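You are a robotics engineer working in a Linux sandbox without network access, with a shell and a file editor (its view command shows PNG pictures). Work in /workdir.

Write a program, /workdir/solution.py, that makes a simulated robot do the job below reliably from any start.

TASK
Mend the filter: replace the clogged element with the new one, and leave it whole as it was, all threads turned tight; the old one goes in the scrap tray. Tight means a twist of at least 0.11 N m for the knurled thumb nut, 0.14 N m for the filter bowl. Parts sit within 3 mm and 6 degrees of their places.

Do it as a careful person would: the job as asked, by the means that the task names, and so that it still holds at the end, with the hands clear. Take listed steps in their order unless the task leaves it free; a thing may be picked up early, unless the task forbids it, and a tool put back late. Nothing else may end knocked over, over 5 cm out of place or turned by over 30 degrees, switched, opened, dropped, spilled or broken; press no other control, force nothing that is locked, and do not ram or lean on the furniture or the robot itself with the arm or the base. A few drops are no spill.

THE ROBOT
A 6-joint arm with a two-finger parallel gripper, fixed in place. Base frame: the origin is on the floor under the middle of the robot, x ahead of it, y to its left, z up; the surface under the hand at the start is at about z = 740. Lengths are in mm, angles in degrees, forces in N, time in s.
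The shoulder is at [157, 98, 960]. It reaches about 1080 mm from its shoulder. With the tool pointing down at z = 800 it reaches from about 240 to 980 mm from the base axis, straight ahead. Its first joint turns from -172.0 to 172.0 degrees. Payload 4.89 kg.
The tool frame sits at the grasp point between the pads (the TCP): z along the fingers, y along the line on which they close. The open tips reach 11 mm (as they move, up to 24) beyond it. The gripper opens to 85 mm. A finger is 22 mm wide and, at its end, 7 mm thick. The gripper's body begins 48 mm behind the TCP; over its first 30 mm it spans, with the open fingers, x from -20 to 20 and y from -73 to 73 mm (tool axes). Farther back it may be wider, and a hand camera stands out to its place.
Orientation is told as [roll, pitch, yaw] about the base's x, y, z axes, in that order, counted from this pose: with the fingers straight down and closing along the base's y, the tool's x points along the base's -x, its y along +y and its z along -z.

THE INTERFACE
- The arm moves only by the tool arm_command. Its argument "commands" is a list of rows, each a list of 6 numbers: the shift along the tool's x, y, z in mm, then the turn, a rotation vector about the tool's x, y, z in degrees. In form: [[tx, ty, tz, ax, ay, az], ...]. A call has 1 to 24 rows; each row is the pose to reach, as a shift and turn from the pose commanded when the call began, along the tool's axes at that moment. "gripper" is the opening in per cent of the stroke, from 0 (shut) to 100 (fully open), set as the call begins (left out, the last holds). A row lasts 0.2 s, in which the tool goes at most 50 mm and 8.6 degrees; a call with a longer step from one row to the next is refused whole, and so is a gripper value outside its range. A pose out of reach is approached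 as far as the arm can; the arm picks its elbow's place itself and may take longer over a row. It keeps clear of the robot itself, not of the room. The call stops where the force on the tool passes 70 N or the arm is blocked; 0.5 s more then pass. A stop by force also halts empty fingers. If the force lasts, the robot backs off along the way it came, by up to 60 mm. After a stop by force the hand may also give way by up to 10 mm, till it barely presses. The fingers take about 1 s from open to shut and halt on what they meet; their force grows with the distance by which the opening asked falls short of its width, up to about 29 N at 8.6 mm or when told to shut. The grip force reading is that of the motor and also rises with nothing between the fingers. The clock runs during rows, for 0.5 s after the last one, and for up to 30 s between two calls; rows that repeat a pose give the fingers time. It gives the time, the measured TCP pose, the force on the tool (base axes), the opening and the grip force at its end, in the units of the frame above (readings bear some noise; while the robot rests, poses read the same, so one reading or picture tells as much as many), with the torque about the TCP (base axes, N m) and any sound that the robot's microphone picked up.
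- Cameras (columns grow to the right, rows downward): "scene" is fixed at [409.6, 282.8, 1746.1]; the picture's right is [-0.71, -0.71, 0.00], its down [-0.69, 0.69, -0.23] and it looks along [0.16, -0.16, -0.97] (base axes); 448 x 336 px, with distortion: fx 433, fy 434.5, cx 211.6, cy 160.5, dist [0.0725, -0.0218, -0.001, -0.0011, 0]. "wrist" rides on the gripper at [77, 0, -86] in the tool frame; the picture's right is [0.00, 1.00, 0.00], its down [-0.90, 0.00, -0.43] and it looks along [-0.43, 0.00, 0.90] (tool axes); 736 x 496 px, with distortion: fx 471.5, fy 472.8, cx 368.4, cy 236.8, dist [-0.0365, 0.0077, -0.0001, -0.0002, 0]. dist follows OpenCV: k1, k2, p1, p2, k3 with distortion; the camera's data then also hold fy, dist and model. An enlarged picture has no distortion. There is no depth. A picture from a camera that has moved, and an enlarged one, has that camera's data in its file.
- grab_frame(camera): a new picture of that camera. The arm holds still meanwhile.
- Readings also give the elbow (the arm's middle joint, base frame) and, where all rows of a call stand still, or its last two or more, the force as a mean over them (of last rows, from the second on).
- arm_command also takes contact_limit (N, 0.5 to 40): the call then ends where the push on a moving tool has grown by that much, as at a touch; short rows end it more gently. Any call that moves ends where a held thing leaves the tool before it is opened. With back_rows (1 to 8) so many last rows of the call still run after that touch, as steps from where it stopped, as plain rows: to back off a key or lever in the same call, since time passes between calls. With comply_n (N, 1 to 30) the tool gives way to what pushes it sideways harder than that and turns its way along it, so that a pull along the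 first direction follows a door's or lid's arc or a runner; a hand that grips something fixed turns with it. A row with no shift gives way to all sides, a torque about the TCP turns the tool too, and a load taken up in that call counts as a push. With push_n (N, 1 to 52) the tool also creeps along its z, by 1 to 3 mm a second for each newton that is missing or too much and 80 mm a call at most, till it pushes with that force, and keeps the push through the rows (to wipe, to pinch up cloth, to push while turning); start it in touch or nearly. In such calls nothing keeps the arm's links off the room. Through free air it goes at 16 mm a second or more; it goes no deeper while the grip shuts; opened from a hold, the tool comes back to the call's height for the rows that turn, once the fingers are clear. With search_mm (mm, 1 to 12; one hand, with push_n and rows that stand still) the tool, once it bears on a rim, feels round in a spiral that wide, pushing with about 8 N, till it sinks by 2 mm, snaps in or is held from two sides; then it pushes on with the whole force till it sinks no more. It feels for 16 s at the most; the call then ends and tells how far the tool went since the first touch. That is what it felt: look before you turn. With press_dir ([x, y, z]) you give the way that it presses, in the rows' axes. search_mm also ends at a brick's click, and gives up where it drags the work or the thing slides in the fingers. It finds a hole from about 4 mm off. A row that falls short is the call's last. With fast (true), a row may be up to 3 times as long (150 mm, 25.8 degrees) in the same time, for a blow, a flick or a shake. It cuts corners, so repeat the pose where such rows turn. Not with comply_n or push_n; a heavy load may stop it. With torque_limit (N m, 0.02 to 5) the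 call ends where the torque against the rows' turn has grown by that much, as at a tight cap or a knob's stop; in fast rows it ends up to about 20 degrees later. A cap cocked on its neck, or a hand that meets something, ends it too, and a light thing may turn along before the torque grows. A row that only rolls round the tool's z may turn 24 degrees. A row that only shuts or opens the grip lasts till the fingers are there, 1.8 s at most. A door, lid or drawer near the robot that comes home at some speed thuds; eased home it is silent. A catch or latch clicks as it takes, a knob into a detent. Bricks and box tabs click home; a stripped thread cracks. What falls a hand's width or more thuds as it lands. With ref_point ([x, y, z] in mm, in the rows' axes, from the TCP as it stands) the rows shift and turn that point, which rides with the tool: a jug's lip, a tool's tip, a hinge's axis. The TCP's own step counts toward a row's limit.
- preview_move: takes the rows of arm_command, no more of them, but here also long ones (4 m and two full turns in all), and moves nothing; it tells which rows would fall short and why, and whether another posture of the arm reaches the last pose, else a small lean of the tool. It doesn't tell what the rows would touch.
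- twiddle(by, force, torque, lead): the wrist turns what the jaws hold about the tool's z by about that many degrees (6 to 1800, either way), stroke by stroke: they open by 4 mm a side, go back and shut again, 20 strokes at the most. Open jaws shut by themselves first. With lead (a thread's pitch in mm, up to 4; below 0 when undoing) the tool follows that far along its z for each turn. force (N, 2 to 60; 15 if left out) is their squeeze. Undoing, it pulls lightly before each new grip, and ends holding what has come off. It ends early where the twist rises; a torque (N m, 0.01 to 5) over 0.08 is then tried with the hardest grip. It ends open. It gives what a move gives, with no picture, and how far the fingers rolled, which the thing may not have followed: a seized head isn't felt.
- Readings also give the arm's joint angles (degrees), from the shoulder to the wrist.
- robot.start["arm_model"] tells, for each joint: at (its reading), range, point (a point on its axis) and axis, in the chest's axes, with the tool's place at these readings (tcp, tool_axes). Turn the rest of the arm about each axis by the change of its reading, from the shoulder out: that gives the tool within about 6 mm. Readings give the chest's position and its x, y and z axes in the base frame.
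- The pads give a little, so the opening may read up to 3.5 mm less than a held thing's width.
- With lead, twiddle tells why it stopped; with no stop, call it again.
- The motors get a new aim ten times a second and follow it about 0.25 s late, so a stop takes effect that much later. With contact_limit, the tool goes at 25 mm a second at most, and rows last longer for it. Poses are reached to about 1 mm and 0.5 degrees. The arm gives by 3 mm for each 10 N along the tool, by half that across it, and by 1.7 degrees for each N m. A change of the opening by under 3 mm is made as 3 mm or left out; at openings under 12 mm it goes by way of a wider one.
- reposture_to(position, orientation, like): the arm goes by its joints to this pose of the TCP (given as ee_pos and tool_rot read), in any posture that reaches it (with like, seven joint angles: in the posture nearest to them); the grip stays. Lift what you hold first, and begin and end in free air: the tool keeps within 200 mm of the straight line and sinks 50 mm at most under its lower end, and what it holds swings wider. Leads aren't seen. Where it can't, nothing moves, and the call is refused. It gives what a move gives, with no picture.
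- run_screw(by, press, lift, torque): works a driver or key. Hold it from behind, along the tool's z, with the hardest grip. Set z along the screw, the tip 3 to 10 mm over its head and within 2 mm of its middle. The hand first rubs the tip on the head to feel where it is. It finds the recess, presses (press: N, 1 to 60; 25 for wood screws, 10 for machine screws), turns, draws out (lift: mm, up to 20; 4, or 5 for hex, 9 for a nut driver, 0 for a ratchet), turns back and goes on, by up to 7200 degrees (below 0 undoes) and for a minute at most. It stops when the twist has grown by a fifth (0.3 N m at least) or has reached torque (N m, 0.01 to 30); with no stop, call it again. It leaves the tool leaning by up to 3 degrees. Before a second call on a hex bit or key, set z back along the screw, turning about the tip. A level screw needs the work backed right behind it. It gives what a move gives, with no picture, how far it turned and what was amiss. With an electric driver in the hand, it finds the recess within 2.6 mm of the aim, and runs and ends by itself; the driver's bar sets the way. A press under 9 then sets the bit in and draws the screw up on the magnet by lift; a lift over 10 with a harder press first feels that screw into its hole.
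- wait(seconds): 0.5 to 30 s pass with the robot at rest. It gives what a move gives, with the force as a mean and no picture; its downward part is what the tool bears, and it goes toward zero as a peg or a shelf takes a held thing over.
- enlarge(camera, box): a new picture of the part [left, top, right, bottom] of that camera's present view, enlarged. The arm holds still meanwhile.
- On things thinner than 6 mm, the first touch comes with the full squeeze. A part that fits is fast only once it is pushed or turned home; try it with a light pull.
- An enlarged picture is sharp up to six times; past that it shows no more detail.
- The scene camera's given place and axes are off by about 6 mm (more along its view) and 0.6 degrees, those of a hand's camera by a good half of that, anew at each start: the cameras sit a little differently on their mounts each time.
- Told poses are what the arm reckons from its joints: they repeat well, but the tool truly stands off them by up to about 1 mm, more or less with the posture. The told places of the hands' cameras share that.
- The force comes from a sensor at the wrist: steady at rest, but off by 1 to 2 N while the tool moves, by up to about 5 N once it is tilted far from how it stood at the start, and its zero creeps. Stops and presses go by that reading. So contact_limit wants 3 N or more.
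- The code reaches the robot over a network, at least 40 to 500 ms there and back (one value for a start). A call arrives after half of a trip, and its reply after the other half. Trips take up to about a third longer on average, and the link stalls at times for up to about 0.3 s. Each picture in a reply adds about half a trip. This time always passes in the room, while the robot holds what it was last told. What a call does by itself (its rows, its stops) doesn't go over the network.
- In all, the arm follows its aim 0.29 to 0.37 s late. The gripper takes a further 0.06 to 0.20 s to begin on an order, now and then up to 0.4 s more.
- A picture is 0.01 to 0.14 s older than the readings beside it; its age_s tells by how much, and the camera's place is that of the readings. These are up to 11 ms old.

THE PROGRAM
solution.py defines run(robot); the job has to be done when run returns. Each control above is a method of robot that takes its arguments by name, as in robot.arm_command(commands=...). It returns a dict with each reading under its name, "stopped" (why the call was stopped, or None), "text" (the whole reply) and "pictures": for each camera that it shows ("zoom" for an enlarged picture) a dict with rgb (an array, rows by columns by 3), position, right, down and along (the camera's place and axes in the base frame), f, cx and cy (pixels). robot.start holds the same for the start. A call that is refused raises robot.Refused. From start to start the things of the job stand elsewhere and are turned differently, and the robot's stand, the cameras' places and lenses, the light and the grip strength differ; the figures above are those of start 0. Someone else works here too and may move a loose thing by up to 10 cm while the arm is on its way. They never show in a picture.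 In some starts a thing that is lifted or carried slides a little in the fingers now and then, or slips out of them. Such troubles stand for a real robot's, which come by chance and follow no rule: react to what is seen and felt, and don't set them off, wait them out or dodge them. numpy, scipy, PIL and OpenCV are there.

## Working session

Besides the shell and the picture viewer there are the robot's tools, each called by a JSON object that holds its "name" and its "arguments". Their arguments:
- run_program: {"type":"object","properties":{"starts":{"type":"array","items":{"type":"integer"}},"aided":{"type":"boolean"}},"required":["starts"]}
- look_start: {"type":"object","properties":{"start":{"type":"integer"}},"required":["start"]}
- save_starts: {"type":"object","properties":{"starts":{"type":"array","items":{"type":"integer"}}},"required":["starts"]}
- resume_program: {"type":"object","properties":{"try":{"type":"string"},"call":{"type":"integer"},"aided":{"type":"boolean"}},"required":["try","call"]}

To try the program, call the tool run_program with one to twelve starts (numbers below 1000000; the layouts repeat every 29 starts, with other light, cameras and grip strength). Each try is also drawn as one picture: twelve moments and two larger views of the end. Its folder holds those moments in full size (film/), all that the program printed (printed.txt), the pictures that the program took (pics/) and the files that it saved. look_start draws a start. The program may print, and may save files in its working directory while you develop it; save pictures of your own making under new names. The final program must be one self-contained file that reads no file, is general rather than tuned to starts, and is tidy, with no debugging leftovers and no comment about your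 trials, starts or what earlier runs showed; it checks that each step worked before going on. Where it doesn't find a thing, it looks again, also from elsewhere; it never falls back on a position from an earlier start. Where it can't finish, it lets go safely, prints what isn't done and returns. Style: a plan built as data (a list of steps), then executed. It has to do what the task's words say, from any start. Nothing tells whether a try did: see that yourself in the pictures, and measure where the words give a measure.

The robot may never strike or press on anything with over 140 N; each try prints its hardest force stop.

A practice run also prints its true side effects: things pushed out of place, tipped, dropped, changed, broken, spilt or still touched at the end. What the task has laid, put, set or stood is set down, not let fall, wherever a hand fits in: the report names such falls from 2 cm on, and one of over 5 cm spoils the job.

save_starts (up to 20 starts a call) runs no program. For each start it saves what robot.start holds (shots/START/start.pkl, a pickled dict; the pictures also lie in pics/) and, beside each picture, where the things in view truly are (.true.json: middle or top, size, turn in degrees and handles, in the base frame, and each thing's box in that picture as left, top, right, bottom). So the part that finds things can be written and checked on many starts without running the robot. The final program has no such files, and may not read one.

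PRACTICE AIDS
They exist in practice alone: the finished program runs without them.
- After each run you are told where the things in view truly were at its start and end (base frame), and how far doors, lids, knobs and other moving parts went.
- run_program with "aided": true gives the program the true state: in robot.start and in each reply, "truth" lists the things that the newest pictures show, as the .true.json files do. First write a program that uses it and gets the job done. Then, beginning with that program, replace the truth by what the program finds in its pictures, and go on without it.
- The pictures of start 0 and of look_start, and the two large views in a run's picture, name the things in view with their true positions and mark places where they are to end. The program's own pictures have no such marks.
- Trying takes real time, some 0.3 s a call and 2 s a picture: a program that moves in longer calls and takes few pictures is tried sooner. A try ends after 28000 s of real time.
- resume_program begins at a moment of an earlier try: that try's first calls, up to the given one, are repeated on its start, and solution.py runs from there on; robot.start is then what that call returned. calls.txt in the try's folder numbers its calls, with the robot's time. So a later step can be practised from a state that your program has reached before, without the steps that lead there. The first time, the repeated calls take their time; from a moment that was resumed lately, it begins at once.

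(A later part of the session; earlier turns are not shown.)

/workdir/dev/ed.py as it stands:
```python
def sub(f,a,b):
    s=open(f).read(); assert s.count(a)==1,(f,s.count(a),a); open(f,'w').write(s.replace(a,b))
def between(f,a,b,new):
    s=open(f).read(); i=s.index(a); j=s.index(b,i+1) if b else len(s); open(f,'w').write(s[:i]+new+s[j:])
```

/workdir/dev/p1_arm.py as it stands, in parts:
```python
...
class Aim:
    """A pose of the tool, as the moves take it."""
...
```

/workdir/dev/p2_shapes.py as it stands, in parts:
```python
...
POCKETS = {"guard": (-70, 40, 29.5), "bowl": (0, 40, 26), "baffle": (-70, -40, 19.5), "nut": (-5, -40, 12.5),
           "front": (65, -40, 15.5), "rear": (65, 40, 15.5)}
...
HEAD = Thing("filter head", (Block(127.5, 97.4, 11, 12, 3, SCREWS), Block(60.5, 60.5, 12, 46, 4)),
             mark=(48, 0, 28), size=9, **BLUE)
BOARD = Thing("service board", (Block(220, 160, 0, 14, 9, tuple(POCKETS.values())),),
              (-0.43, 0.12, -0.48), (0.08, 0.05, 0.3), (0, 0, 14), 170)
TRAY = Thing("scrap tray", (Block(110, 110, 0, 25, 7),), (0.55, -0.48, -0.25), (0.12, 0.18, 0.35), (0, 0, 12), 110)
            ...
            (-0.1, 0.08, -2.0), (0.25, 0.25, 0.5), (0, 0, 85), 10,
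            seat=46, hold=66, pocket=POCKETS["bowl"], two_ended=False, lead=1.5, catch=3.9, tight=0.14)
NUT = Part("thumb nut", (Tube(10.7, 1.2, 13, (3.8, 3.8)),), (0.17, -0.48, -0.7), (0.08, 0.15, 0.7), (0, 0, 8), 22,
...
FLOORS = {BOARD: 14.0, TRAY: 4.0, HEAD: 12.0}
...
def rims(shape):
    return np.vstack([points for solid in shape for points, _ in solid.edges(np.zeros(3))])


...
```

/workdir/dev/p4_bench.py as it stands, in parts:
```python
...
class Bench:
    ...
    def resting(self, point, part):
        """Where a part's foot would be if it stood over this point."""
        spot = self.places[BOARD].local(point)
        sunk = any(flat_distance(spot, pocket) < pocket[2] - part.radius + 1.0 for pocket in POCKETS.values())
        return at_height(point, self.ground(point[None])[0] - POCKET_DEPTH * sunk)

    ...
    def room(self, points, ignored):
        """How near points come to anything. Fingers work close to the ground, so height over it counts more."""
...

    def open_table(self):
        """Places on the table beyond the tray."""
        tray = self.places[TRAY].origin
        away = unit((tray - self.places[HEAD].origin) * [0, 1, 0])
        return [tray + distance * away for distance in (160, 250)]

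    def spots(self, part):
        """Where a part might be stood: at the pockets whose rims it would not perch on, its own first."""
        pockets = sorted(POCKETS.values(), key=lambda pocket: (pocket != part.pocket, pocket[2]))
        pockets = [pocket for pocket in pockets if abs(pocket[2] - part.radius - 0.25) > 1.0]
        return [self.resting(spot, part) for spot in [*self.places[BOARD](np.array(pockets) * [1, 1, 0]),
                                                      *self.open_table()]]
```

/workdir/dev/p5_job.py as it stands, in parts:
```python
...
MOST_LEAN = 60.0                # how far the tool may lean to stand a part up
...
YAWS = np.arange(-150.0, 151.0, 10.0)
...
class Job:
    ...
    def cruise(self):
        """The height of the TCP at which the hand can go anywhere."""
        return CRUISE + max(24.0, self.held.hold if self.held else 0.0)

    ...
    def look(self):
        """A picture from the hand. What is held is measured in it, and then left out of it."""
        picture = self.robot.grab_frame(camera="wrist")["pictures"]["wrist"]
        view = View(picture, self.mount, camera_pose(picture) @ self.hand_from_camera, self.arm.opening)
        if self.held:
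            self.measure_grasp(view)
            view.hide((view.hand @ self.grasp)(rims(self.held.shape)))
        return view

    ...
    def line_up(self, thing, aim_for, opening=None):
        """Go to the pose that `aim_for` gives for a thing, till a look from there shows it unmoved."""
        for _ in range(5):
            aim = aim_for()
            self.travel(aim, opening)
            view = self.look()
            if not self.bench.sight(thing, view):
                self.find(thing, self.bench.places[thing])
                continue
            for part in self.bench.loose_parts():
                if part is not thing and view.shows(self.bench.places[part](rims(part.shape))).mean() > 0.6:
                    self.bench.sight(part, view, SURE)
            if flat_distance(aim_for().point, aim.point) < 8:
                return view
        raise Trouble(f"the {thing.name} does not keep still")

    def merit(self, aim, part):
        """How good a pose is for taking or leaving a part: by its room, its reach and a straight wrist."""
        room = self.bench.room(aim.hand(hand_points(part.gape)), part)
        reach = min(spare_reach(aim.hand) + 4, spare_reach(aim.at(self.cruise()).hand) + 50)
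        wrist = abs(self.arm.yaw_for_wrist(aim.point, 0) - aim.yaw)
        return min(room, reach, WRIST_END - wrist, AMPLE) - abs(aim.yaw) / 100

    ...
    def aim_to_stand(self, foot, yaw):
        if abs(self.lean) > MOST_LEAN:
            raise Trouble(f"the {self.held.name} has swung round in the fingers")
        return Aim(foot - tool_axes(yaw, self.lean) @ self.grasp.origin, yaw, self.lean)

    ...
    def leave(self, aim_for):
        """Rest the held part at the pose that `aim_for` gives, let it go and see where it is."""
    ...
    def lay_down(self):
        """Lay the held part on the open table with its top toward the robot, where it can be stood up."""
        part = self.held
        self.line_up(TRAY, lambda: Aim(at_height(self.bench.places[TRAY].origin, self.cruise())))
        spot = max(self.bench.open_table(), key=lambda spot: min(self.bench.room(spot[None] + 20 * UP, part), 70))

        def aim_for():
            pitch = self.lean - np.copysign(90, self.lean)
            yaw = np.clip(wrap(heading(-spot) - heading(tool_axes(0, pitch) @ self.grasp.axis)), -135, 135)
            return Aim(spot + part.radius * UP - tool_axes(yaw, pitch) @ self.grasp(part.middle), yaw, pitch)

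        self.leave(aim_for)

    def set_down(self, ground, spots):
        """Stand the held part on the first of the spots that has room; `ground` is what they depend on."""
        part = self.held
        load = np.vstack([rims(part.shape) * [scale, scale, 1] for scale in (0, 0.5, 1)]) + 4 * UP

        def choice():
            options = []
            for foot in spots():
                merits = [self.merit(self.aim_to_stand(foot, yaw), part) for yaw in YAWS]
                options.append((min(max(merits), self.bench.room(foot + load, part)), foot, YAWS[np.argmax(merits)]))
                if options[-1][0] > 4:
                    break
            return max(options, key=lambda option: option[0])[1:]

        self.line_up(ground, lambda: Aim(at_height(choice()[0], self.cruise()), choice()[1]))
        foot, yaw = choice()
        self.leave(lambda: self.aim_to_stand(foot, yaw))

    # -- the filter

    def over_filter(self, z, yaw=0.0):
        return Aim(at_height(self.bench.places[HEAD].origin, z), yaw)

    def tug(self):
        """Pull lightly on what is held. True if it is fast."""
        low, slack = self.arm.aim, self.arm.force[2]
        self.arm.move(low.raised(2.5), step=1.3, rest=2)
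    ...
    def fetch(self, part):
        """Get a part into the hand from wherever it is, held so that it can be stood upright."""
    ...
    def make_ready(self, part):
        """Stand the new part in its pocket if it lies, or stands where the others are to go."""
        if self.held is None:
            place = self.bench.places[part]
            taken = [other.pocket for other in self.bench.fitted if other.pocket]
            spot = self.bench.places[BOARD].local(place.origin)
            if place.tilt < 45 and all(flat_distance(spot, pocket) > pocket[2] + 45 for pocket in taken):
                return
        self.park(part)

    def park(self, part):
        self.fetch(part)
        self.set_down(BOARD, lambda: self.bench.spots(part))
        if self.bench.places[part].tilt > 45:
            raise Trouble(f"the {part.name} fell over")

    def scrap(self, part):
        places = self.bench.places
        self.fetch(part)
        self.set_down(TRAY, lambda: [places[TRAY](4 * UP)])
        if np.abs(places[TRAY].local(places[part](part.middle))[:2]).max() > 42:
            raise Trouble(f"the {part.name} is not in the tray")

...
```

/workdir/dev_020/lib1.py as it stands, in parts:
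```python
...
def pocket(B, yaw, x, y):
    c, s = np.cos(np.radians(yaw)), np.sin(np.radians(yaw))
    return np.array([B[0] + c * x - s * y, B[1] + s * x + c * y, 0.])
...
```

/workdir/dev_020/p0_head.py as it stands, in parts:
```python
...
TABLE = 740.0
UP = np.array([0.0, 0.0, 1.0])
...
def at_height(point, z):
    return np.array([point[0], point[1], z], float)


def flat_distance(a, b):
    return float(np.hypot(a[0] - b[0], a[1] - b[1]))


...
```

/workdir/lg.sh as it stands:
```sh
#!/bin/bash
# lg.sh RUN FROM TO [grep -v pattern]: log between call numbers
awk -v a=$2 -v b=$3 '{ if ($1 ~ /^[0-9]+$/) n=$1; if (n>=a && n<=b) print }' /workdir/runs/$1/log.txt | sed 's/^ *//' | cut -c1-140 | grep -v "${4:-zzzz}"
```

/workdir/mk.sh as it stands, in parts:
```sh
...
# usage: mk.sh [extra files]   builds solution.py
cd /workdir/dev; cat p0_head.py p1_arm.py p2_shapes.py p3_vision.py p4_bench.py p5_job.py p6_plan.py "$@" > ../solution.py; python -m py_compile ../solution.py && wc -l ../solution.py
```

```bash
cd /workdir; N=$(grep "===== pull off" runs/021_start10/log.txt | sed 's/.*at call \([0-9]*\).*/\1/'); ./lg.sh 021_start10 $N 85 "^TRUE.\(baffle\|knurled\)" | grep -v "^[0-9]* t.* w \(48\|58\|59\)\.[0-9]$" | cut -c1-125 | head -90; grep -h "heard\|sank\|felt\|search" runs/021_start3/log.txt runs/021_start13/log.txt | cut -c1-260
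```

```text
14 PIC measure_filter-_measure_filter
===== stand the new element ready at call 14 cpu 3 mount [2.21 0.78 2.39 0.13 0.08 0.04]
===== pull off the guard at call 14 cpu 3 mount [2.21 0.78 2.39 0.13 0.08 0.04]
> take_off bowl guard
15 t30 764.1 271.4 925.0 r 0.0 0.2 0.0 F 0.3 -0.2 -0.1 T -0.01 w 70.5
16 PIC park-guard_line_up
< sight filter head True [764.2 270.8 740.0 tilt 0 yaw -113] 0.89
17 t32 763.8 270.4 900.2 r -0.2 0.0 0.0 F 0.4 0.2 0.2 T 0.01 w 70.5
18 t35 763.8 270.6 849.5 r -0.3 -0.1 0.0 F 0.4 0.1 -0.1 T 0.0 w 70.5
19 t37 763.8 270.9 849.9 r -0.3 -0.1 0.1 F -1.1 1.6 0.3 T 0.0 w 56.0
TRUE bowl guard 765 271 828 yaw -113 tilt 0
20 t41 764.7 270.6 869.4 r 0.4 -0.2 0.0 F 0.2 -0.1 -1.4 T 0.0 w 56.0 heard: pop
TRUE bowl guard 765 270 848 yaw -113 tilt 1
HOLD bowl guard [-0.2 -0.7 21.4] tilt 1
21 t44 764.0 270.6 956.7 r -0.3 -0.2 0.0 F 0.0 0.0 -1.3 T -0.01 w 56.0
TRUE bowl guard 765 270 935 yaw -113 tilt 0
> set_down service board .
22 t47 741.4 529.7 958.0 r -0.1 -0.1 -20.1 F 0.6 -0.3 -1.0 T 0.0 w 56.0
TRUE bowl guard 742 529 936 yaw -134 tilt 0
23 PIC park-guard_line_up
< measure_grasp bowl guard -0.41 0.16 63.83 lean 0.00 match 0.70
< sight service board True [765.4 605.4 740.0 tilt 0 yaw -78] 0.70
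< sight new element True [718.9 577.3 754.0 tilt 0 yaw -0] 0.98
24 t50 739.8 534.1 957.2 r 0.1 0.3 -30.2 F -0.1 -0.4 -1.1 T 0.01 w 56.0
TRUE bowl guard 740 534 935 yaw -144 tilt 1
25 t52 739.3 533.6 840.1 r 0.1 -0.1 -30.2 F -0.1 -0.1 -1.1 T 0.02 w 56.0
TRUE bowl guard 740 533 818 yaw -144 tilt 0
26 PIC park-guard_leave
< measure_grasp bowl guard -0.38 0.11 63.82 lean 0.01 match 0.55
27 t54 739.4 533.6 834.3 r 0.1 -0.1 -30.2 F 0.1 -0.4 -0.9 T 0.01 w 56.0
TRUE bowl guard 740 533 812 yaw -144 tilt 0
28 t56 739.6 533.5 825.4 r 0.0 -0.1 -29.7 F 0.2 -0.1 -0.5 T 0.02 w 56.0
TRUE bowl guard 740 533 803 yaw -143 tilt 0
29 t59 739.1 534.6 817.9 r 0.0 -0.1 -29.7 F 0.1 0.0 0.5 T 0.01 w 56.0 stopped in row 11: touch
TRUE bowl guard 739 534 796 yaw -143 tilt 0
30 t60 739.1 534.6 817.9 r 0.0 -0.1 -29.7 F 0.0 0.1 0.2 T 0.0 w 69.9
31 t63 739.1 533.8 917.0 r 0.0 -0.1 -29.7 F 0.1 0.1 -0.7 T 0.01 w 69.9
32 t65 739.7 534.6 917.1 r 0.0 -0.1 -30.2 F 0.3 0.0 -0.2 T 0.01 w 69.9
33 PIC park-guard_line_up
< sight bowl guard True [739.1 534.8 754.1 tilt 0 yaw -143] 0.65
< sight new element True [718.6 577.3 754.1 tilt 0 yaw 0] 0.98
===== unscrew the bowl at call 33 cpu 5 mount [2.21 0.78 2.39 0.13 0.08 0.04]
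> take_off filter bowl
34 t66 739.7 534.7 924.8 r 0.0 -0.1 -30.2 F 0.3 -0.1 -0.3 T 0.0 w 69.9
35 t69 764.1 270.3 924.8 r 0.3 0.2 -0.1 F 0.0 0.2 -0.3 T 0.02 w 64.1
36 PIC park-bowl_line_up
< sight filter head True [764.3 271.0 740.0 tilt 0 yaw -113] 0.79
37 t70 764.0 270.7 908.5 r 0.2 0.2 -0.1 F -0.1 0.1 0.2 T 0.0 w 64.1
38 t74 763.4 270.7 851.5 r -0.2 -0.1 -0.1 F 0.2 0.3 0.0 T 0.01 w 64.1
> unscrew filter bowl 852.00
TRUE filter bowl 765 271 834 yaw -154 tilt 0
TRUE clogged element 765 271 815 yaw -113 tilt 0
TRUE filter head 765 271 796 yaw -113 tilt 0
TRUE filter bowl 765 271 836 yaw 166 tilt 0
TRUE filter bowl 764 270 837 yaw 126 tilt 0
TRUE filter bowl 764 270 839 yaw 126 tilt 0
TRUE filter bowl 765 271 847 yaw 126 tilt 0
TRUE filter bowl 764 271 867 yaw 126 tilt 0
HOLD filter bowl [-0.   0.1 19.6] tilt 0
TRUE filter bowl 765 271 939 yaw 126 tilt 0
> set_down service board .
TRUE filter bowl 698 -57 941 yaw -45 tilt 1
57 PIC park-bowl_line_up
< measure_grasp filter bowl 0.01 0.09 64.78 lean 0.02 match 0.69
< sight service board False [765.4 605.4 740.0 tilt 0 yaw -78] 0.00
> find service board [765.4 605.4 740.0 tilt 0 yaw -78]
TRUE filter bowl 731 576 938 yaw -45 tilt 0
TRUE filter bowl 734 577 931 yaw -45 tilt 1
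60 PIC park-bowl_find
< measure_grasp filter bowl -0.04 0.09 64.97 lean 0.02 match 0.62
< sight service board True [765.2 605.0 740.0 tilt 0 yaw -78] 0.63
TRUE filter bowl 731 576 939 yaw -45 tilt 1
TRUE filter bowl 699 -57 939 yaw -45 tilt 1
63 PIC park-bowl_line_up
< measure_grasp filter bowl -0.10 0.15 65.12 lean 0.02 match 0.71
< sight service board False [765.2 605.0 740.0 tilt 0 yaw -78] 0.00
> find service board [765.2 605.0 740.0 tilt 0 yaw -78]
TRUE filter bowl 730 576 941 yaw -45 tilt 0
TRUE filter bowl 733 578 931 yaw -45 tilt 0
66 PIC park-bowl_find
< measure_grasp filter bowl -0.12 0.11 64.90 lean 0.02 match 0.64
< sight service board True [765.2 605.1 740.0 tilt 0 yaw -78] 0.66
TRUE filter bowl 732 576 940 yaw -45 tilt 0
TRUE filter bowl 698 -57 940 yaw -45 tilt 1
TRUE filter bowl 699 -57 940 yaw -45 tilt 1
69 PIC park-bowl_line_up
< measure_grasp filter bowl -0.17 0.15 65.28 lean 0.02 match 0.70
< sight service board False [765.2 605.1 740.0 tilt 0 yaw -78] 0.00
> find service board [765.2 605.1 740.0 tilt 0 yaw -78]
TRUE filter bowl 731 576 940 yaw -45 tilt 1
  43 t77 879.6 154.9 870.1 r 0.0 -0.1 -0.2 F -0.1 0.5 -0.3 T -0.01 w 56.4 heard: pop
  198 t387 879.1 154.0 833.4 r 0.0 -0.3 0.2 F -0.8 0.6 3.4 T -0.01 w 27.9 the tool went since the first touch: [-1.9, 0.1, -4.8] stopped in row 2: it sank and bears again, or is held from two sides
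  220 t422 880.9 154.8 859.4 r -0.1 0.1 0.0 F -1.4 0.5 2.0 T 0.02 w 35.9 the tool went since the first touch: [-0.1, 0.4, -16.1] stopped in row 2: it sank and bears again, or is held from two sides
  235 t444 844.9 267.3 919.6 r 0.1 -0.4 81.9 F 0.2 0.4 -1.0 T 0.0 w 0.0 heard: thud stopped in row 12: the held thing left the tool
  309 t616 879.7 154.4 855.6 r 0.0 -0.7 161.7 F -1.3 1.4 2.7 T 0.01 w 48.8 the tool went since the first touch: [-2.3, 0.9, -6.0] stopped in row 2: it sank and bears again, or is held from two sides
  349 t704 880.5 153.5 851.9 r -0.1 0.0 -0.3 F -0.5 0.6 1.7 T 0.01 w 56.4 the tool went since the first touch: [-0.6, -0.1, -11.7] stopped in row 2: it sank and bears again, or is held from two sides
  355 t718 881.5 153.1 893.4 r 0.0 -0.3 -0.3 F -1.6 1.1 22.4 T 0.01 w 28.9 heard: snap
  43 t80 758.7 70.2 869.6 r 0.1 -0.1 0.1 F 0.1 -0.1 -1.0 T -0.01 w 56.2 heard: pop
  200 t424 759.6 69.4 833.8 r 0.6 0.2 0.0 F -1.6 1.3 3.7 T 0.0 w 27.8 the tool went since the first touch: [-2.0, -0.2, -4.8] stopped in row 2: it sank and bears again, or is held from two sides
  222 t467 758.1 70.3 860.0 r 0.0 0.0 0.2 F -1.3 0.7 3.0 T 0.02 w 35.5 the tool went since the first touch: [-2.7, 1.0, -17.2] stopped in row 2: it sank and bears again, or is held from two sides
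  295 t648 759.6 70.3 859.6 r 0.0 0.3 154.7 F -0.9 1.3 3.6 T 0.01 w 48.8 the tool went since the first touch: [-1.6, 0.4, -3.5] stopped in row 2: it sank and bears again, or is held from two sides
  339 t760 761.4 69.1 893.5 r -0.3 0.1 0.1 F -8.6 -0.6 26.1 T 0.01 w 29.6 heard: snap
```

```bash
cd /workdir/dev; grep -h "TRUE air filter leaflet" ../runs/0{15,20,21}*/log.txt | awk '{print $(NF-2)}' | sort -n | uniq -c | tr '\n' ' '; python - <<'E'
from ed import *
between('p4_bench.py','    def open_table(',None,'''    def open_table(self):
        """Places on the table beyond the tray, in line with the filter and behind that."""
        head, tray = self.places[HEAD].origin, self.places[TRAY].origin
        away = np.sign(tray[1] - head[1])
        return [np.array([head[0] + back, tray[1] + away * along, TABLE])
                for back in (0, 90) for along in (150, 250, 350)]

    def spots(self, part):
        """Where a part might be stood, each with the thing by which that place is found.

        First come the board's pockets on whose rims it would not perch, beginning with its own.
        """
        pockets = sorted(POCKETS.values(), key=lambda pocket: (pocket != part.pocket, pocket[2]))
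        pockets = [pocket for pocket in pockets if abs(pocket[2] - part.radius - 0.25) > 1.0]
        return ([(BOARD, self.resting(self.places[BOARD](at_height(pocket, 0)), part)) for pocket in pockets]
                + [(TRAY, spot) for spot in self.open_table()])
''')
between('p5_job.py','    def set_down(','    # -- the filter','''    def best_spot(self, spots):
        """The first of the spots that has room for the held part and the hand, and the hand's heading there."""
        part, options = self.held, []
        load = np.vstack([rims(part.shape) * [scale, scale, 1] for scale in (0, 0.5, 1)]) + 10 * UP
        for landmark, foot in spots:
            merits = [self.merit(self.aim_to_stand(foot, yaw), part) for yaw in YAWS]
            apart = self.bench.room(foot + load, part) - 6 - 0.2 * part.height
            options.append((min(max(merits), apart), landmark, foot, YAWS[np.argmax(merits)]))
            if options[-1][0] > 4:
                break
        return max(options, key=lambda option: option[0])[1:]

    def set_down(self, spots_for):
        """Stand the held part on the best of the spots that `spots_for` gives for it."""
        landmark, foot, yaw = self.best_spot(spots_for(self.held))
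        offset = foot - self.bench.places[landmark].origin
        offset *= 70 / max(np.linalg.norm(offset), 70)
        self.line_up(landmark, lambda: Aim(at_height(self.bench.places[landmark].origin + offset, self.cruise()), yaw))
        _, foot, yaw = self.best_spot(spots_for(self.held))
        self.leave(lambda: self.aim_to_stand(foot, yaw))

''')
sub('p5_job.py','''        self.fetch(part)
        self.set_down(BOARD, lambda: self.bench.spots(part))''','''        self.fetch(part)
        self.set_down(self.bench.spots)''')
sub('p5_job.py','''self.set_down(TRAY, lambda: [places[TRAY](4 * UP)])''','''self.set_down(lambda _: [(TRAY, places[TRAY](FLOORS[TRAY] * UP))])''')
sub('p5_job.py','''        if self.held:
            part = self.held
            self.set_down(BOARD, lambda: self.bench.spots(part))
''','''        if self.held and abs(self.lean) > MOST_LEAN:
            self.lay_down()
        elif self.held:
            self.set_down(lambda _: [(TRAY, spot) for spot in self.bench.open_table()])
''')
sub('p5_job.py','does not keep still','cannot be kept in sight')
sub('p5_job.py','''            taken = [other.pocket for other in self.bench.fitted if other.pocket]
''','''            others = [other for other in self.bench.fitted if other.pocket]
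''')
sub('p5_job.py','''all(flat_distance(spot, pocket) > pocket[2] + 45 for pocket in taken)''','''all(flat_distance(spot, other.pocket) > other.radius + 43 for other in others)''')
sub('p5_job.py','''spot = max(self.bench.open_table(), key=lambda spot: min(self.bench.room(spot[None] + 20 * UP, part), 70))''',
'''spot = max(self.bench.open_table(), key=lambda spot: min(self.bench.room(spot[None] + 25 * UP, part), 90))''')
sub('p2_shapes.py','''pocket=POCKETS["bowl"]''','''pocket=POCKETS["nut"]''')
E
/workdir/mk.sh spy.py
```

```text
      1 -104       1 -102       3 -101       3 -99       1 -98       1 -92       4 -91       2 -90       1 -81       2 -80 1448 ../solution.py
```

{"name": "run_program", "arguments": {"starts": [10,9,1,4,5,12,14,16,17,19,21,24], "aided": true}}

```text
start 10: the program ran to its end; ended at 105 s after 68 calls; force stops 0; side effects: none; picture: runs/022_start10/film.png
truly, at the start (base frame, mm): filter head middle [764.0, 271.0, 796.0], turned -113.0 degrees; new element middle [719.0, 577.0, 773.0], turned 86.0 degrees; baffle disc middle [764.0, 271.0, 839.0], turned -113.0 degrees; filter bowl middle [764.0, 271.0, 833.0], turned -113.0 degrees; bowl guard middle [764.0, 271.0, 828.0], turned -113.0 degrees; clogged element middle [764.0, 271.0, 815.0], turned -113.0 degrees; scrap tray top [697.0, 105.0, 744.0], turned -74.0 degrees; scrap tray middle [697.0, 105.0, 752.0], turned -74.0 degrees
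truly, at the end (base frame, mm): filter head middle [764.0, 271.0, 796.0], turned -113.0 degrees; new element middle [719.0, 577.0, 773.0], turned 86.0 degrees; filter bowl middle [764.0, 271.0, 833.0], turned -113.0 degrees; bowl guard middle [764.0, 271.0, 828.0], turned -113.0 degrees; clogged element middle [764.0, 271.0, 815.0], turned -113.0 degrees; scrap tray top [697.0, 105.0, 744.0], turned -74.0 degrees; scrap tray middle [697.0, 105.0, 752.0], turned -74.0 degrees
stand the new element ready: the new element is no longer where it was
stand the new element ready: the new element is no longer where it was
stand the new element ready: the new element is no longer where it was
stand the new element ready: the new element is no longer where it was
stand the new element ready: the new element is no longer where it was
stand the new element ready: the new element is no longer where it was
stand the new element ready: the new element is no longer where it was
Not done: stand the new element ready; pull off the guard; unscrew the bowl; unscrew the thumb nut; lift off the baffle; put the clogged element in the scrap tray; fit the new element; fit the baffle; screw the thumb nut tight; screw the bowl tight; push the guard home; take the hand away

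start 9: the program ran to its end; ended at 738 s after 341 calls; force stops 0; side effects: none; picture: runs/022_start9/film.png
truly, at the start (base frame, mm): filter head middle [664.0, 225.0, 796.0], turned -78.0 degrees; new element middle [665.0, 405.0, 754.0], turned -170.0 degrees; filter bowl middle [664.0, 225.0, 833.0], turned -78.0 degrees; bowl guard middle [664.0, 225.0, 828.0], turned -78.0 degrees; clogged element middle [664.0, 225.0, 815.0], turned -78.0 degrees; scrap tray top [673.0, 47.0, 744.0], turned -75.0 degrees; scrap tray middle [673.0, 47.0, 752.0], turned -75.0 degrees
truly, at the end (base frame, mm): filter head middle [664.0, 224.0, 796.0], turned -78.0 degrees; new element middle [664.0, 224.0, 815.0], turned -38.0 degrees; knurled thumb nut middle [664.0, 224.0, 851.0], turned -9.0 degrees; filter bowl middle [664.0, 224.0, 833.0], turned 165.0 degrees; bowl guard middle [664.0, 224.0, 828.0], turned -79.0 degrees; clogged element middle [671.0, 47.0, 763.0], turned -79.0 degrees; scrap tray top [673.0, 47.0, 744.0], turned -75.0 degrees; scrap tray middle [673.0, 47.0, 752.0], turned -75.0 degrees
The filter is mended.

start 1: the program ran to its end; ended at 754 s after 345 calls; force stops 0; side effects: none; picture: runs/022_start1/film.png
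truly, at the start (base frame, mm): filter head middle [707.0, 168.0, 796.0], turned -80.0 degrees; new element middle [733.0, 416.0, 773.0], turned 15.0 degrees; filter bowl middle [707.0, 168.0, 833.0], turned -80.0 degrees; bowl guard middle [707.0, 168.0, 828.0], turned -80.0 degrees; scrap tray top [710.0, -13.0, 744.0], turned -128.0 degrees
truly, at the end (base frame, mm): filter head middle [706.0, 168.0, 796.0], turned -80.0 degrees; new element middle [706.0, 168.0, 815.0], turned 45.0 degrees; knurled thumb nut middle [706.0, 168.0, 851.0], turned 3.0 degrees; filter bowl middle [706.0, 168.0, 833.0], turned 166.0 degrees; bowl guard middle [706.0, 168.0, 828.0], turned 13.0 degrees; clogged element middle [710.0, -12.0, 763.0], turned -80.0 degrees; scrap tray top [710.0, -13.0, 744.0], turned -128.0 degrees; scrap tray middle [710.0, -13.0, 752.0], turned -128.0 degrees
push the guard home: it slipped out of the fingers
The filter is mended.

start 4: the program ran to its end; ended at 141 s after 84 calls; force stops 0; side effects: none; picture: runs/022_start4/film.png
truly, at the start (base frame, mm): filter head middle [754.0, 212.0, 796.0], turned -74.0 degrees; new element middle [832.0, 442.0, 773.0], turned 162.0 degrees; filter bowl middle [754.0, 212.0, 833.0], turned -74.0 degrees; bowl guard middle [754.0, 212.0, 828.0], turned -74.0 degrees; clogged element middle [754.0, 212.0, 815.0], turned -74.0 degrees; scrap tray top [777.0, 13.0, 744.0], turned -126.0 degrees; scrap tray middle [777.0, 13.0, 752.0], turned -126.0 degrees
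truly, at the end (base frame, mm): filter head middle [754.0, 212.0, 796.0], turned -74.0 degrees; new element middle [832.0, 442.0, 773.0], turned 162.0 degrees; filter bowl middle [754.0, 212.0, 833.0], turned -74.0 degrees; bowl guard middle [754.0, 212.0, 828.0], turned -74.0 degrees; clogged element middle [754.0, 212.0, 815.0], turned -74.0 degrees; scrap tray top [777.0, 13.0, 744.0], turned -126.0 degrees; scrap tray middle [777.0, 13.0, 752.0], turned -126.0 degrees
stand the new element ready: the new element is no longer where it was
stand the new element ready: the new element is no longer where it was
stand the new element ready: the new element is no longer where it was
stand the new element ready: the new element is no longer where it was
stand the new element ready: the new element is no longer where it was
stand the new element ready: the new element is no longer where it was
stand the new element ready: the new element is no longer where it was
Not done: stand the new element ready; pull off the guard; unscrew the bowl; unscrew the thumb nut; lift off the baffle; put the clogged element in the scrap tray; fit the new element; fit the baffle; screw the thumb nut tight; screw the bowl tight; push the guard home; take the hand away

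start 5: the program ran to its end; ended at 648 s after 312 calls; force stops 0; side effects: none; picture: runs/022_start5/film.png
truly, at the start (base frame, mm): filter head middle [668.0, 212.0, 796.0], turned -82.0 degrees; new element middle [597.0, 441.0, 773.0], turned -169.0 degrees; filter bowl middle [668.0, 212.0, 833.0], turned -82.0 degrees; bowl guard middle [668.0, 212.0, 828.0], turned -82.0 degrees; scrap tray top [601.0, 51.0, 744.0], turned -105.0 degrees; filter service board middle [636.0, 547.0, 747.0], turned -89.0 degrees; scrap tray middle [601.0, 51.0, 752.0], turned -105.0 degrees
truly, at the end (base frame, mm): filter head middle [666.0, 209.0, 796.0], turned -81.0 degrees; knurled thumb nut middle [666.0, 209.0, 851.0], turned -9.0 degrees; filter bowl middle [666.0, 209.0, 833.0], turned 165.0 degrees; bowl guard middle [666.0, 209.0, 828.0], turned -84.0 degrees; clogged element middle [599.0, 51.0, 763.0], turned -82.0 degrees; scrap tray top [601.0, 51.0, 744.0], turned -105.0 degrees; scrap tray middle [601.0, 51.0, 752.0], turned -105.0 degrees
The filter is mended.

start 12: the program ran to its end; ended at 427 s after 222 calls; force stops 0; side effects: none; picture: runs/022_start12/film.png
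truly, at the start (base frame, mm): filter head middle [705.0, 353.0, 796.0], turned -84.0 degrees; new element middle [676.0, 509.0, 773.0], turned 32.0 degrees; filter bowl middle [705.0, 353.0, 833.0], turned -84.0 degrees; bowl guard middle [705.0, 353.0, 828.0], turned -84.0 degrees; scrap tray top [651.0, 100.0, 744.0], turned -54.0 degrees; scrap tray middle [651.0, 100.0, 752.0], turned -54.0 degrees
truly, at the end (base frame, mm): filter head middle [706.0, 353.0, 796.0], turned -84.0 degrees; new element middle [676.0, 509.0, 773.0], turned 32.0 degrees; baffle disc middle [609.0, 660.0, 757.0], turned -134.0 degrees; knurled thumb nut middle [719.0, 547.0, 758.0], turned 175.0 degrees; filter bowl middle [707.0, -50.0, 787.0], turned -27.0 degrees; bowl guard middle [625.0, 597.0, 796.0], turned -84.0 degrees; clogged element middle [650.0, 100.0, 763.0], turned -81.0 degrees; scrap tray top [651.0, 100.0, 744.0], turned -54.0 degrees; scrap tray middle [651.0, 100.0, 752.0], turned -54.0 degrees
fit the new element: the new element is no longer where it was
fit the new element: the new element is no longer where it was
fit the new element: the new element is no longer where it was
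fit the new element: the new element is no longer where it was
fit the new element: the new element is no longer where it was
fit the new element: the new element is no longer where it was
fit the new element: the new element is no longer where it was
Not done: fit the new element; fit the baffle; screw the thumb nut tight; screw the bowl tight; push the guard home; take the hand away

start 14: the program ran to its end; ended at 781 s after 355 calls; force stops 0; side effects: none; picture: runs/022_start14/film.png
truly, at the start (base frame, mm): filter head middle [547.0, 214.0, 796.0], turned -102.0 degrees; new element middle [658.0, 360.0, 773.0], turned 148.0 degrees; baffle disc middle [547.0, 214.0, 839.0], turned -102.0 degrees; filter bowl middle [547.0, 214.0, 833.0], turned -102.0 degrees; bowl guard middle [547.0, 214.0, 828.0], turned -102.0 degrees; clogged element middle [547.0, 214.0, 815.0], turned -102.0 degrees; scrap tray top [593.0, 6.0, 744.0], turned -92.0 degrees
truly, at the end (base frame, mm): filter head middle [548.0, 214.0, 796.0], turned -102.0 degrees; new element middle [548.0, 213.0, 815.0], turned 108.0 degrees; knurled thumb nut middle [548.0, 214.0, 851.0], turned 8.0 degrees; filter bowl middle [548.0, 214.0, 833.0], turned 146.0 degrees; bowl guard middle [548.0, 214.0, 828.0], turned -102.0 degrees; clogged element middle [592.0, 7.0, 763.0], turned -101.0 degrees; scrap tray top [593.0, 6.0, 744.0], turned -92.0 degrees; scrap tray middle [593.0, 6.0, 752.0], turned -92.0 degrees; air filter leaflet middle [898.0, 165.0, 873.0], turned -81.0 degrees
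stand the new element ready: the new element is no longer where it was
screw the thumb nut tight: it slipped out of the fingers
The filter is mended.

start 16: the program ran to its end; ended at 678 s after 342 calls; force stops 0; side effects: none; picture: runs/022_start16/film.png
truly, at the start (base frame, mm): filter head middle [732.0, 244.0, 796.0], turned -74.0 degrees; new element middle [717.0, 379.0, 754.0], turned -16.0 degrees; filter bowl middle [732.0, 244.0, 833.0], turned -74.0 degrees; bowl guard middle [732.0, 244.0, 828.0], turned -74.0 degrees; clogged element middle [732.0, 244.0, 815.0], turned -74.0 degrees; scrap tray top [661.0, 66.0, 744.0], turned -101.0 degrees; scrap tray middle [661.0, 66.0, 752.0], turned -101.0 degrees
truly, at the end (base frame, mm): filter head middle [732.0, 244.0, 796.0], turned -74.0 degrees; new element middle [732.0, 244.0, 815.0], turned 102.0 degrees; filter bowl middle [732.0, 244.0, 833.0], turned 170.0 degrees; bowl guard middle [732.0, 244.0, 828.0], turned -74.0 degrees; clogged element middle [660.0, 66.0, 763.0], turned -74.0 degrees; scrap tray top [661.0, 66.0, 744.0], turned -101.0 degrees; scrap tray middle [661.0, 66.0, 752.0], turned -101.0 degrees
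The filter is mended.

start 17: the program ran to its end; ended at 795 s after 385 calls; force stops 0; side effects: none; picture: runs/022_start17/film.png
truly, at the start (base frame, mm): filter head middle [653.0, 126.0, 796.0], turned -83.0 degrees; new element middle [529.0, 338.0, 754.0], turned 73.0 degrees; knurled thumb nut middle [653.0, 126.0, 851.0], turned -83.0 degrees; filter bowl middle [653.0, 126.0, 833.0], turned -83.0 degrees; bowl guard middle [653.0, 126.0, 828.0], turned -83.0 degrees; clogged element middle [653.0, 126.0, 815.0], turned -83.0 degrees; scrap tray top [707.0, -77.0, 744.0], turned -102.0 degrees; filter service board middle [662.0, 375.0, 747.0], turned -107.0 degrees
truly, at the end (base frame, mm): filter head middle [653.0, 126.0, 796.0], turned -84.0 degrees; knurled thumb nut middle [653.0, 126.0, 851.0], turned -13.0 degrees; filter bowl middle [653.0, 126.0, 833.0], turned 157.0 degrees; bowl guard middle [653.0, 126.0, 828.0], turned -155.0 degrees; clogged element middle [703.0, -76.0, 763.0], turned -83.0 degrees; scrap tray top [707.0, -77.0, 744.0], turned -102.0 degrees; scrap tray middle [707.0, -77.0, 752.0], turned -102.0 degrees
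fit the baffle: the baffle is no longer where it was
push the guard home: it slipped out of the fingers
The filter is mended.

start 19: the program ran to its end; ended at 644 s after 332 calls; force stops 0; side effects: none; picture: runs/022_start19/film.png
truly, at the start (base frame, mm): filter head middle [829.0, 191.0, 796.0], turned -114.0 degrees; new element middle [787.0, 349.0, 773.0], turned -112.0 degrees; bowl guard middle [829.0, 191.0, 828.0], turned -114.0 degrees; scrap tray top [773.0, 21.0, 744.0], turned -66.0 degrees
truly, at the end (base frame, mm): filter head middle [829.0, 191.0, 796.0], turned -114.0 degrees; new element middle [828.0, 191.0, 815.0], turned -62.0 degrees; filter bowl middle [829.0, 191.0, 833.0], turned 132.0 degrees; bowl guard middle [829.0, 191.0, 828.0], turned -114.0 degrees; clogged element middle [772.0, 21.0, 763.0], turned -111.0 degrees; scrap tray top [773.0, 21.0, 744.0], turned -66.0 degrees; scrap tray middle [773.0, 21.0, 752.0], turned -66.0 degrees
The filter is mended.

start 21: the program ran to its end; ended at 779 s after 355 calls; force stops 0; side effects: none; picture: runs/022_start21/film.png
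truly, at the start (base frame, mm): filter head middle [689.0, 236.0, 796.0], turned -87.0 degrees; new element middle [627.0, 518.0, 754.0], turned 64.0 degrees; filter bowl middle [689.0, 236.0, 833.0], turned -87.0 degrees; bowl guard middle [689.0, 236.0, 828.0], turned -87.0 degrees; scrap tray top [697.0, 69.0, 744.0], turned -82.0 degrees
truly, at the end (base frame, mm): filter head middle [690.0, 236.0, 796.0], turned -87.0 degrees; filter bowl middle [690.0, 236.0, 833.0], turned 160.0 degrees; bowl guard middle [690.0, 236.0, 828.0], turned -86.0 degrees; clogged element middle [696.0, 69.0, 763.0], turned -87.0 degrees; scrap tray top [697.0, 69.0, 744.0], turned -82.0 degrees; scrap tray middle [697.0, 69.0, 752.0], turned -82.0 degrees
fit the baffle: it slipped out of the fingers
The filter is mended.

start 24: the program ran to its end; ended at 591 s after 344 calls; force stops 0; side effects: none; picture: runs/022_start24/film.png
truly, at the start (base frame, mm): filter head middle [812.0, 264.0, 796.0], turned -106.0 degrees; new element middle [646.0, 403.0, 754.0], turned 87.0 degrees; filter bowl middle [812.0, 264.0, 833.0], turned -106.0 degrees; bowl guard middle [812.0, 264.0, 828.0], turned -106.0 degrees; clogged element middle [812.0, 264.0, 815.0], turned -106.0 degrees; scrap tray top [713.0, 100.0, 744.0], turned -91.0 degrees; scrap tray middle [713.0, 100.0, 752.0], turned -91.0 degrees
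truly, at the end (base frame, mm): filter head middle [812.0, 264.0, 796.0], turned -106.0 degrees; new element middle [812.0, 264.0, 815.0], turned 34.0 degrees; baffle disc middle [812.0, -47.0, 745.0], turned -106.0 degrees; filter bowl middle [811.0, 421.0, 801.0], turned -36.0 degrees; bowl guard middle [738.0, 497.0, 796.0], turned -106.0 degrees; clogged element middle [712.0, 99.0, 763.0], turned -106.0 degrees; scrap tray top [713.0, 100.0, 744.0], turned -91.0 degrees; scrap tray middle [713.0, 100.0, 752.0], turned -91.0 degrees
truly, parts that move: white mailer left front ear turns from 90 (shut) to 0 (open) degrees: -0 at the start, -0 to -0 on the way, -0 at the end; white mailer front wall turns from 90 (shut) to 0 (open) degrees: 0 at the start, 0 to 0 on the way, 0 at the end; white mailer left outer wall turns from 90 (shut) to 0 (open) degrees: -0 at the start, -0 to -0 on the way, -0 at the end; white mailer left inner wall turns from 90 (shut) to 0 (open) degrees: -0 at the start, -0 to -0 on the way, -0 at the end; white mailer right front ear turns from 90 (shut) to 0 (open) degrees: -0 at the start, -0 to -0 on the way, -0 at the end; white mailer right outer wall turns from 90 (shut) to 0 (open) degrees: -0 at the start, -0 to -0 on the way, -0 at the end; white mailer right inner wall turns from 90 (shut) to 0 (open) degrees: -0 at the start, -0 to -0 on the way, -0 at the end
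fit the new element: the new element is not on its seat
fit the new element: the new element cannot be kept in sight
fit the new element: the new element cannot be kept in sight
fit the new element: the fingers did not close squarely on the new element
fit the new element: the new element cannot be kept in sight
fit the new element: the new element cannot be kept in sight
fit the new element: the new element cannot be kept in sight
Not done: fit the new element; fit the baffle; screw the thumb nut tight; screw the bowl tight; push the guard home; take the hand away
```

```bash
cd /workdir; ./lg.sh 022_start10 15 23 | cut -c1-125; echo; ./lg.sh 022_start4 15 22 | cut -c1-125; echo;  N=$(grep "===== fit the new" runs/022_start12/log.txt | sed 's/.*at call \([0-9]*\).*/\1/'); ./lg.sh 022_start12 $N $((N+7)) | cut -c1-125; echo; for r in 14 17; do grep -B12 -m1 "no longer where" runs/022_start$r/log.txt | cut -c1-125; echo; done
```

```text
15 t32 718.6 574.7 917.2 r -0.1 0.0 -0.2 F 0.3 0.2 -0.2 T 0.01 w 85.3
16 PIC make_ready-new_line_up
< sight new element True [718.9 577.0 754.0 tilt 0 yaw -0] 0.96
< best_grasp <718.9 577.0 792.0 y0 p0.0> 10.00
17 t35 719.5 576.9 832.4 r 0.1 -0.2 0.3 F 0.4 -0.3 0.0 T 0.01 w 52.5
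18 PIC make_ready-new_hover_at
< sight new element False [718.9 577.0 754.0 tilt 0 yaw -0] 0.12
! pick_up Trouble('the new element is no longer where it was')
> recover the new element is no longer where it was new element
19 t37 718.7 577.8 832.0 r 0.1 -0.2 0.3 F 0.3 -0.0 -0.2 T 0.01 w 62.3
20 t40 719.1 577.4 916.8 r 0.2 -0.2 0.3 F 0.0 -0.1 -0.8 T -0.01 w 62.3
> find new element [718.9 577.0 754.0 tilt 0 yaw -0]
21 t41 718.5 576.8 950.1 r -0.1 0.0 -0.2 F -0.2 -0.1 -0.4 T 0.01 w 85.3
22 PIC make_ready-new_find
< sight new element True [718.9 577.3 754.0 tilt 0 yaw 0] 0.98
> pick_up new element
23 t43 718.9 577.0 917.3 r -0.2 0.1 -0.2 F 0.2 0.2 -0.3 T 0.01 w 85.3

15 t31 837.1 446.0 916.5 r -0.1 0.0 0.0 F 0.2 -0.5 0.0 T 0.01 w 85.2
16 PIC make_ready-new_line_up
< sight new element True [831.5 442.5 754.0 tilt 0 yaw -0] 0.73
17 t33 832.1 442.3 917.4 r -0.1 0.0 -0.1 F 0.4 -0.1 -0.9 T 0.0 w 85.2
18 PIC make_ready-new_line_up
< sight new element True [831.5 442.5 754.0 tilt 0 yaw -0] 0.97
< best_grasp <831.5 442.5 792.0 y0 p0.0> 10.00
19 t36 831.6 442.1 831.4 r -0.1 0.0 -0.1 F -0.6 0.2 -0.7 T 0.0 w 52.4
20 PIC make_ready-new_hover_at
< sight new element True [971.7 354.5 754.0 tilt 90 yaw 77] 0.48
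! pick_up Trouble('the new element is no longer where it was')
> recover the new element is no longer where it was new element
21 t38 831.5 442.1 831.6 r -0.1 0.0 -0.1 F -0.5 0.1 -0.6 T 0.01 w 62.4
22 t41 831.1 442.0 916.9 r -0.1 0.0 -0.1 F -0.4 -0.5 -1.2 T -0.01 w 62.4
> find new element [971.7 354.5 754.0 tilt 90 yaw 77]

159 PIC scrap-clogged_line_up
< sight clogged element True [650.6 98.7 743.3 tilt 0 yaw -85] 0.96
< sight filter bowl True [707.1 -51.0 740.7 tilt 0 yaw -178] 0.76
===== fit the new element at call 159 cpu 9 mount [-2.6  -2.07 -0.16  0.26  0.47  0.27]
> pick_up new element
160 t333 678.3 508.7 916.8 r 0.0 0.2 -0.1 F 0.4 -0.4 -0.4 T 0.02 w 85.2
161 PIC put_on-new_line_up
< sight new element True [677.1 508.4 754.0 tilt 0 yaw 0] 0.77
< sight bowl guard True [625.9 595.9 754.4 tilt 0 yaw -85] 0.81
< sight thumb nut True [719.4 545.5 753.0 tilt 0 yaw -178] 0.92
< sight baffle False [610.2 660.0 751.3 tilt 0 yaw -135] 0.28
< best_grasp <677.1 508.4 792.0 y0 p0.0> 10.00
162 t335 678.1 507.8 832.1 r 0.1 0.2 -0.1 F 0.3 0.1 -0.2 T 0.01 w 52.4
163 PIC put_on-new_hover_at
< sight new element False [677.1 508.4 754.0 tilt 0 yaw 0] 0.00
! pick_up Trouble('the new element is no longer where it was')
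> recover the new element is no longer where it was new element
164 t337 678.1 507.8 832.3 r 0.1 0.2 -0.1 F 0.3 0.1 -0.2 T 0.01 w 62.4
165 t340 677.2 508.1 916.8 r 0.1 0.2 -0.1 F 0.1 0.4 -0.4 T -0.02 w 62.4
> find new element [677.1 508.4 754.0 tilt 0 yaw 0]
166 t342 676.7 508.6 950.3 r -0.1 -0.2 -0.1 F 0.4 0.0 -0.4 T 0.0 w 85.2

  12 PIC measure_filter-_measure_filter
 13 t29 547.5 213.8 924.6 r 0.0 -0.1 0.0 F 0.0 0.0 0.2 T 0.0 w 85.2
  14 PIC measure_filter-_measure_filter
 ===== stand the new element ready at call 14 cpu 3 mount [-0.77  0.88  5.09  0.21 -0.06 -0.02]
 > pick_up new element
  15 t32 660.0 362.5 916.7 r 0.0 -0.1 0.0 F 0.0 -0.2 0.1 T 0.01 w 85.2
   16 PIC make_ready-new_line_up
  < sight new element True [657.8 359.4 754.0 tilt 0 yaw -0] 0.98
  < best_grasp <657.8 359.4 792.0 y0 p0.0> 10.00
  17 t35 657.6 358.9 831.0 r 0.0 0.1 0.0 F 0.0 0.1 0.0 T 0.02 w 52.4
   18 PIC make_ready-new_hover_at
  < sight new element False [657.8 359.4 754.0 tilt 0 yaw -0] 0.35
  ! pick_up Trouble('the new element is no longer where it was')

 ===== fit the baffle at call 200 cpu 10 mount [-1.44  4.23 -7.6  -0.59  0.06  0.11]
 > pick_up baffle
  201 t406 654.8 -222.7 916.7 r 0.2 0.1 0.2 F -1.3 0.1 -0.1 T 0.0 w 85.3
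   202 PIC put_on-baffle_line_up
  < sight baffle True [652.9 -225.1 743.8 tilt 0 yaw -83] 0.95
  < sight clogged element True [703.1 -75.5 743.4 tilt 0 yaw -83] 0.96
  < best_grasp <652.9 -225.1 769.8 y0 p0.0> 10.00
  203 t408 652.7 -225.6 800.0 r 0.2 0.1 0.2 F -1.3 0.0 -0.3 T 0.0 w 60.5
        TRUE baffle disc 706 -261 746 yaw -84 tilt 0
         TRUE baffle disc 713 -266 745 yaw -84 tilt 0
   204 PIC put_on-baffle_hover_at
  < sight baffle True [711.6 -265.8 740.0 tilt 0 yaw -0] 0.97
  ! pick_up Trouble('the baffle is no longer where it was')
```

```bash
cd /workdir; N=$(grep "===== fit the new" runs/022_start24/log.txt | sed 's/.*at call \([0-9]*\).*/\1/'); ./lg.sh 022_start24 $((N+8)) $((N+45)) | cut -c1-125
```

```text
188 t353 731.5 427.0 790.3 r -0.3 0.2 50.0 F 0.7 0.6 0.4 T -0.01 w 27.9
TRUE new element 732 427 771 yaw 85 tilt 180
189 t354 731.0 427.0 810.7 r -0.3 0.2 49.9 F 0.4 0.3 0.0 T -0.03 w 27.9
TRUE new element 731 427 792 yaw 85 tilt 180
HOLD new element [-0.1  0.1 18.7] tilt 180
> offer new element .
190 t356 731.1 427.3 930.6 r 0.2 0.2 50.0 F 0.9 -0.3 -0.1 T -0.01 w 27.9
TRUE new element 731 428 911 yaw 85 tilt 179
191 t358 812.5 263.5 931.0 r 0.1 0.4 0.2 F 0.5 0.4 0.6 T 0.0 w 27.9
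TRUE new element 813 264 912 yaw 35 tilt 180
192 t359 812.4 263.5 908.4 r 0.0 0.6 -0.1 F 0.3 0.1 0.8 T 0.01 w 27.9
TRUE new element 812 264 889 yaw 34 tilt 179
193 PIC put_on-new_line_up
< measure_grasp new element -0.37 -0.07 38.29 lean 0.59 match 0.75
< sight filter head True [812.1 263.7 740.0 tilt 0 yaw 74] 0.81
194 t360 812.5 263.6 896.2 r 0.0 0.6 -0.1 F 0.6 0.4 0.7 T 0.02 w 27.9
TRUE new element 812 264 877 yaw 34 tilt 179
195 t365 811.9 263.9 840.8 r 0.0 0.6 -0.1 F 1.0 0.0 1.2 T 0.0 w 27.9
TRUE new element 812 264 822 yaw 34 tilt 179
196 t368 812.2 264.2 834.2 r 0.0 0.6 -0.1 F 1.0 0.1 1.4 T 0.01 w 27.9 stopped in row 11: touch
TRUE new element 812 264 815 yaw 34 tilt 180
< offer None
197 t370 812.2 264.2 834.2 r 0.0 0.6 -0.1 F 0.9 -0.1 0.9 T 0.02 w 41.5
198 t372 811.7 263.8 917.8 r 0.0 0.5 -0.1 F 0.2 0.0 0.0 T -0.01 w 41.5
> shows_fitted new element 2.50
199 t374 812.4 263.4 924.8 r -0.1 0.2 0.2 F 0.1 0.1 -0.1 T -0.01 w 85.2
200 PIC put_on-new_line_up
< sight filter head True [812.3 263.6 740.0 tilt 0 yaw 74] 0.83
< sight filter bowl False [811.3 420.4 754.3 tilt 0 yaw -170] 0.00
< shows_fitted False
> recover the new element is not on its seat new element
201 t376 812.4 263.4 924.8 r -0.1 0.2 0.2 F 0.2 0.1 -0.1 T -0.01 w 85.2
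> shows_fitted new element 14
202 t377 812.4 263.4 924.8 r -0.1 0.2 0.2 F 0.2 0.0 -0.1 T -0.01 w 85.2
203 PIC put_on-new_line_up
< sight filter head True [812.3 263.5 740.0 tilt 0 yaw 74] 0.81
< sight filter bowl False [811.3 420.4 754.3 tilt 0 yaw -170] 0.00
< shows_fitted False
> find new element [812.3 263.5 740.0 tilt 0 yaw 74]
204 t379 812.5 263.5 950.3 r 0.2 -0.1 -0.1 F 0.2 -0.3 0.2 T -0.02 w 85.2
205 PIC put_on-new_find
< sight new element True [757.6 248.7 754.0 tilt 90 yaw -15] 0.51
> pick_up new element
206 t381 775.0 244.0 916.7 r 0.2 -0.1 -0.1 F 0.4 1.1 1.2 T -0.01 w 85.2
207 PIC put_on-new_line_up
< sight new element True [1017.0 116.6 754.0 tilt 90 yaw -93] 0.68
< sight clogged element True [711.9 98.7 743.5 tilt 0 yaw 74] 0.97
208 t384 951.7 90.9 917.4 r 0.2 -0.1 -0.1 F -0.1 0.7 0.1 T 0.0 w 85.2
209 PIC put_on-new_line_up
< sight new element False [1017.0 116.6 754.0 tilt 90 yaw -93] 0.00
> find new element [1017.0 116.6 754.0 tilt 90 yaw -93]
210 t386 943.1 90.2 950.4 r -0.2 0.0 -0.1 F 0.6 0.1 0.1 T -0.01 w 85.2
211 t387 940.2 107.5 950.3 r -0.2 0.0 -0.1 F 0.5 0.0 0.1 T 0.0 w 85.2
212 PIC put_on-new_find
< sight new element False [1017.0 116.6 754.0 tilt 90 yaw -93] 0.00
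213 t389 909.0 103.4 1039.6 r -0.2 0.0 -0.1 F 1.0 0.2 0.2 T -0.01 w 85.2
214 t392 908.8 103.1 1039.8 r 0.1 -0.2 70.2 F 0.5 -0.3 0.0 T -0.01 w 85.2
215 PIC put_on-new_find
< sight new element True [1288.6 270.9 754.0 tilt 90 yaw -76] 0.61
216 t395 938.3 180.2 917.2 r 0.0 0.2 0.1 F 0.3 0.0 1.1 T 0.01 w 85.2
217 PIC put_on-new_line_up
< sight new element True [1187.1 140.1 754.0 tilt 90 yaw -97] 0.50
218 t398 950.8 95.8 916.9 r 0.0 0.2 0.2 F 0.3 0.0 0.3 T 0.0 w 85.2
219 PIC put_on-new_line_up
< sight new element False [1187.1 140.1 754.0 tilt 90 yaw -97] 0.00
> find new element [1187.1 140.1 754.0 tilt 90 yaw -97]
220 t400 941.3 94.7 949.6 r 0.0 0.0 0.2 F 1.0 0.4 0.4 T -0.01 w 85.2
221 t402 939.7 110.0 950.3 r 0.0 0.0 -0.3 F 0.9 -0.5 0.7 T -0.01 w 85.2
222 PIC put_on-new_find
< sight new element False [1187.1 140.1 754.0 tilt 90 yaw -97] 0.00
223 t404 908.5 105.5 1039.6 r 0.0 -0.1 -0.4 F 0.2 -0.3 0.8 T -0.02 w 85.2
224 t407 908.2 105.7 1039.6 r 0.1 -0.1 70.3 F 0.8 0.3 0.4 T -0.01 w 85.2
225 PIC put_on-new_find
< sight new element True [1301.4 269.9 754.0 tilt 90 yaw -76] 0.62
```

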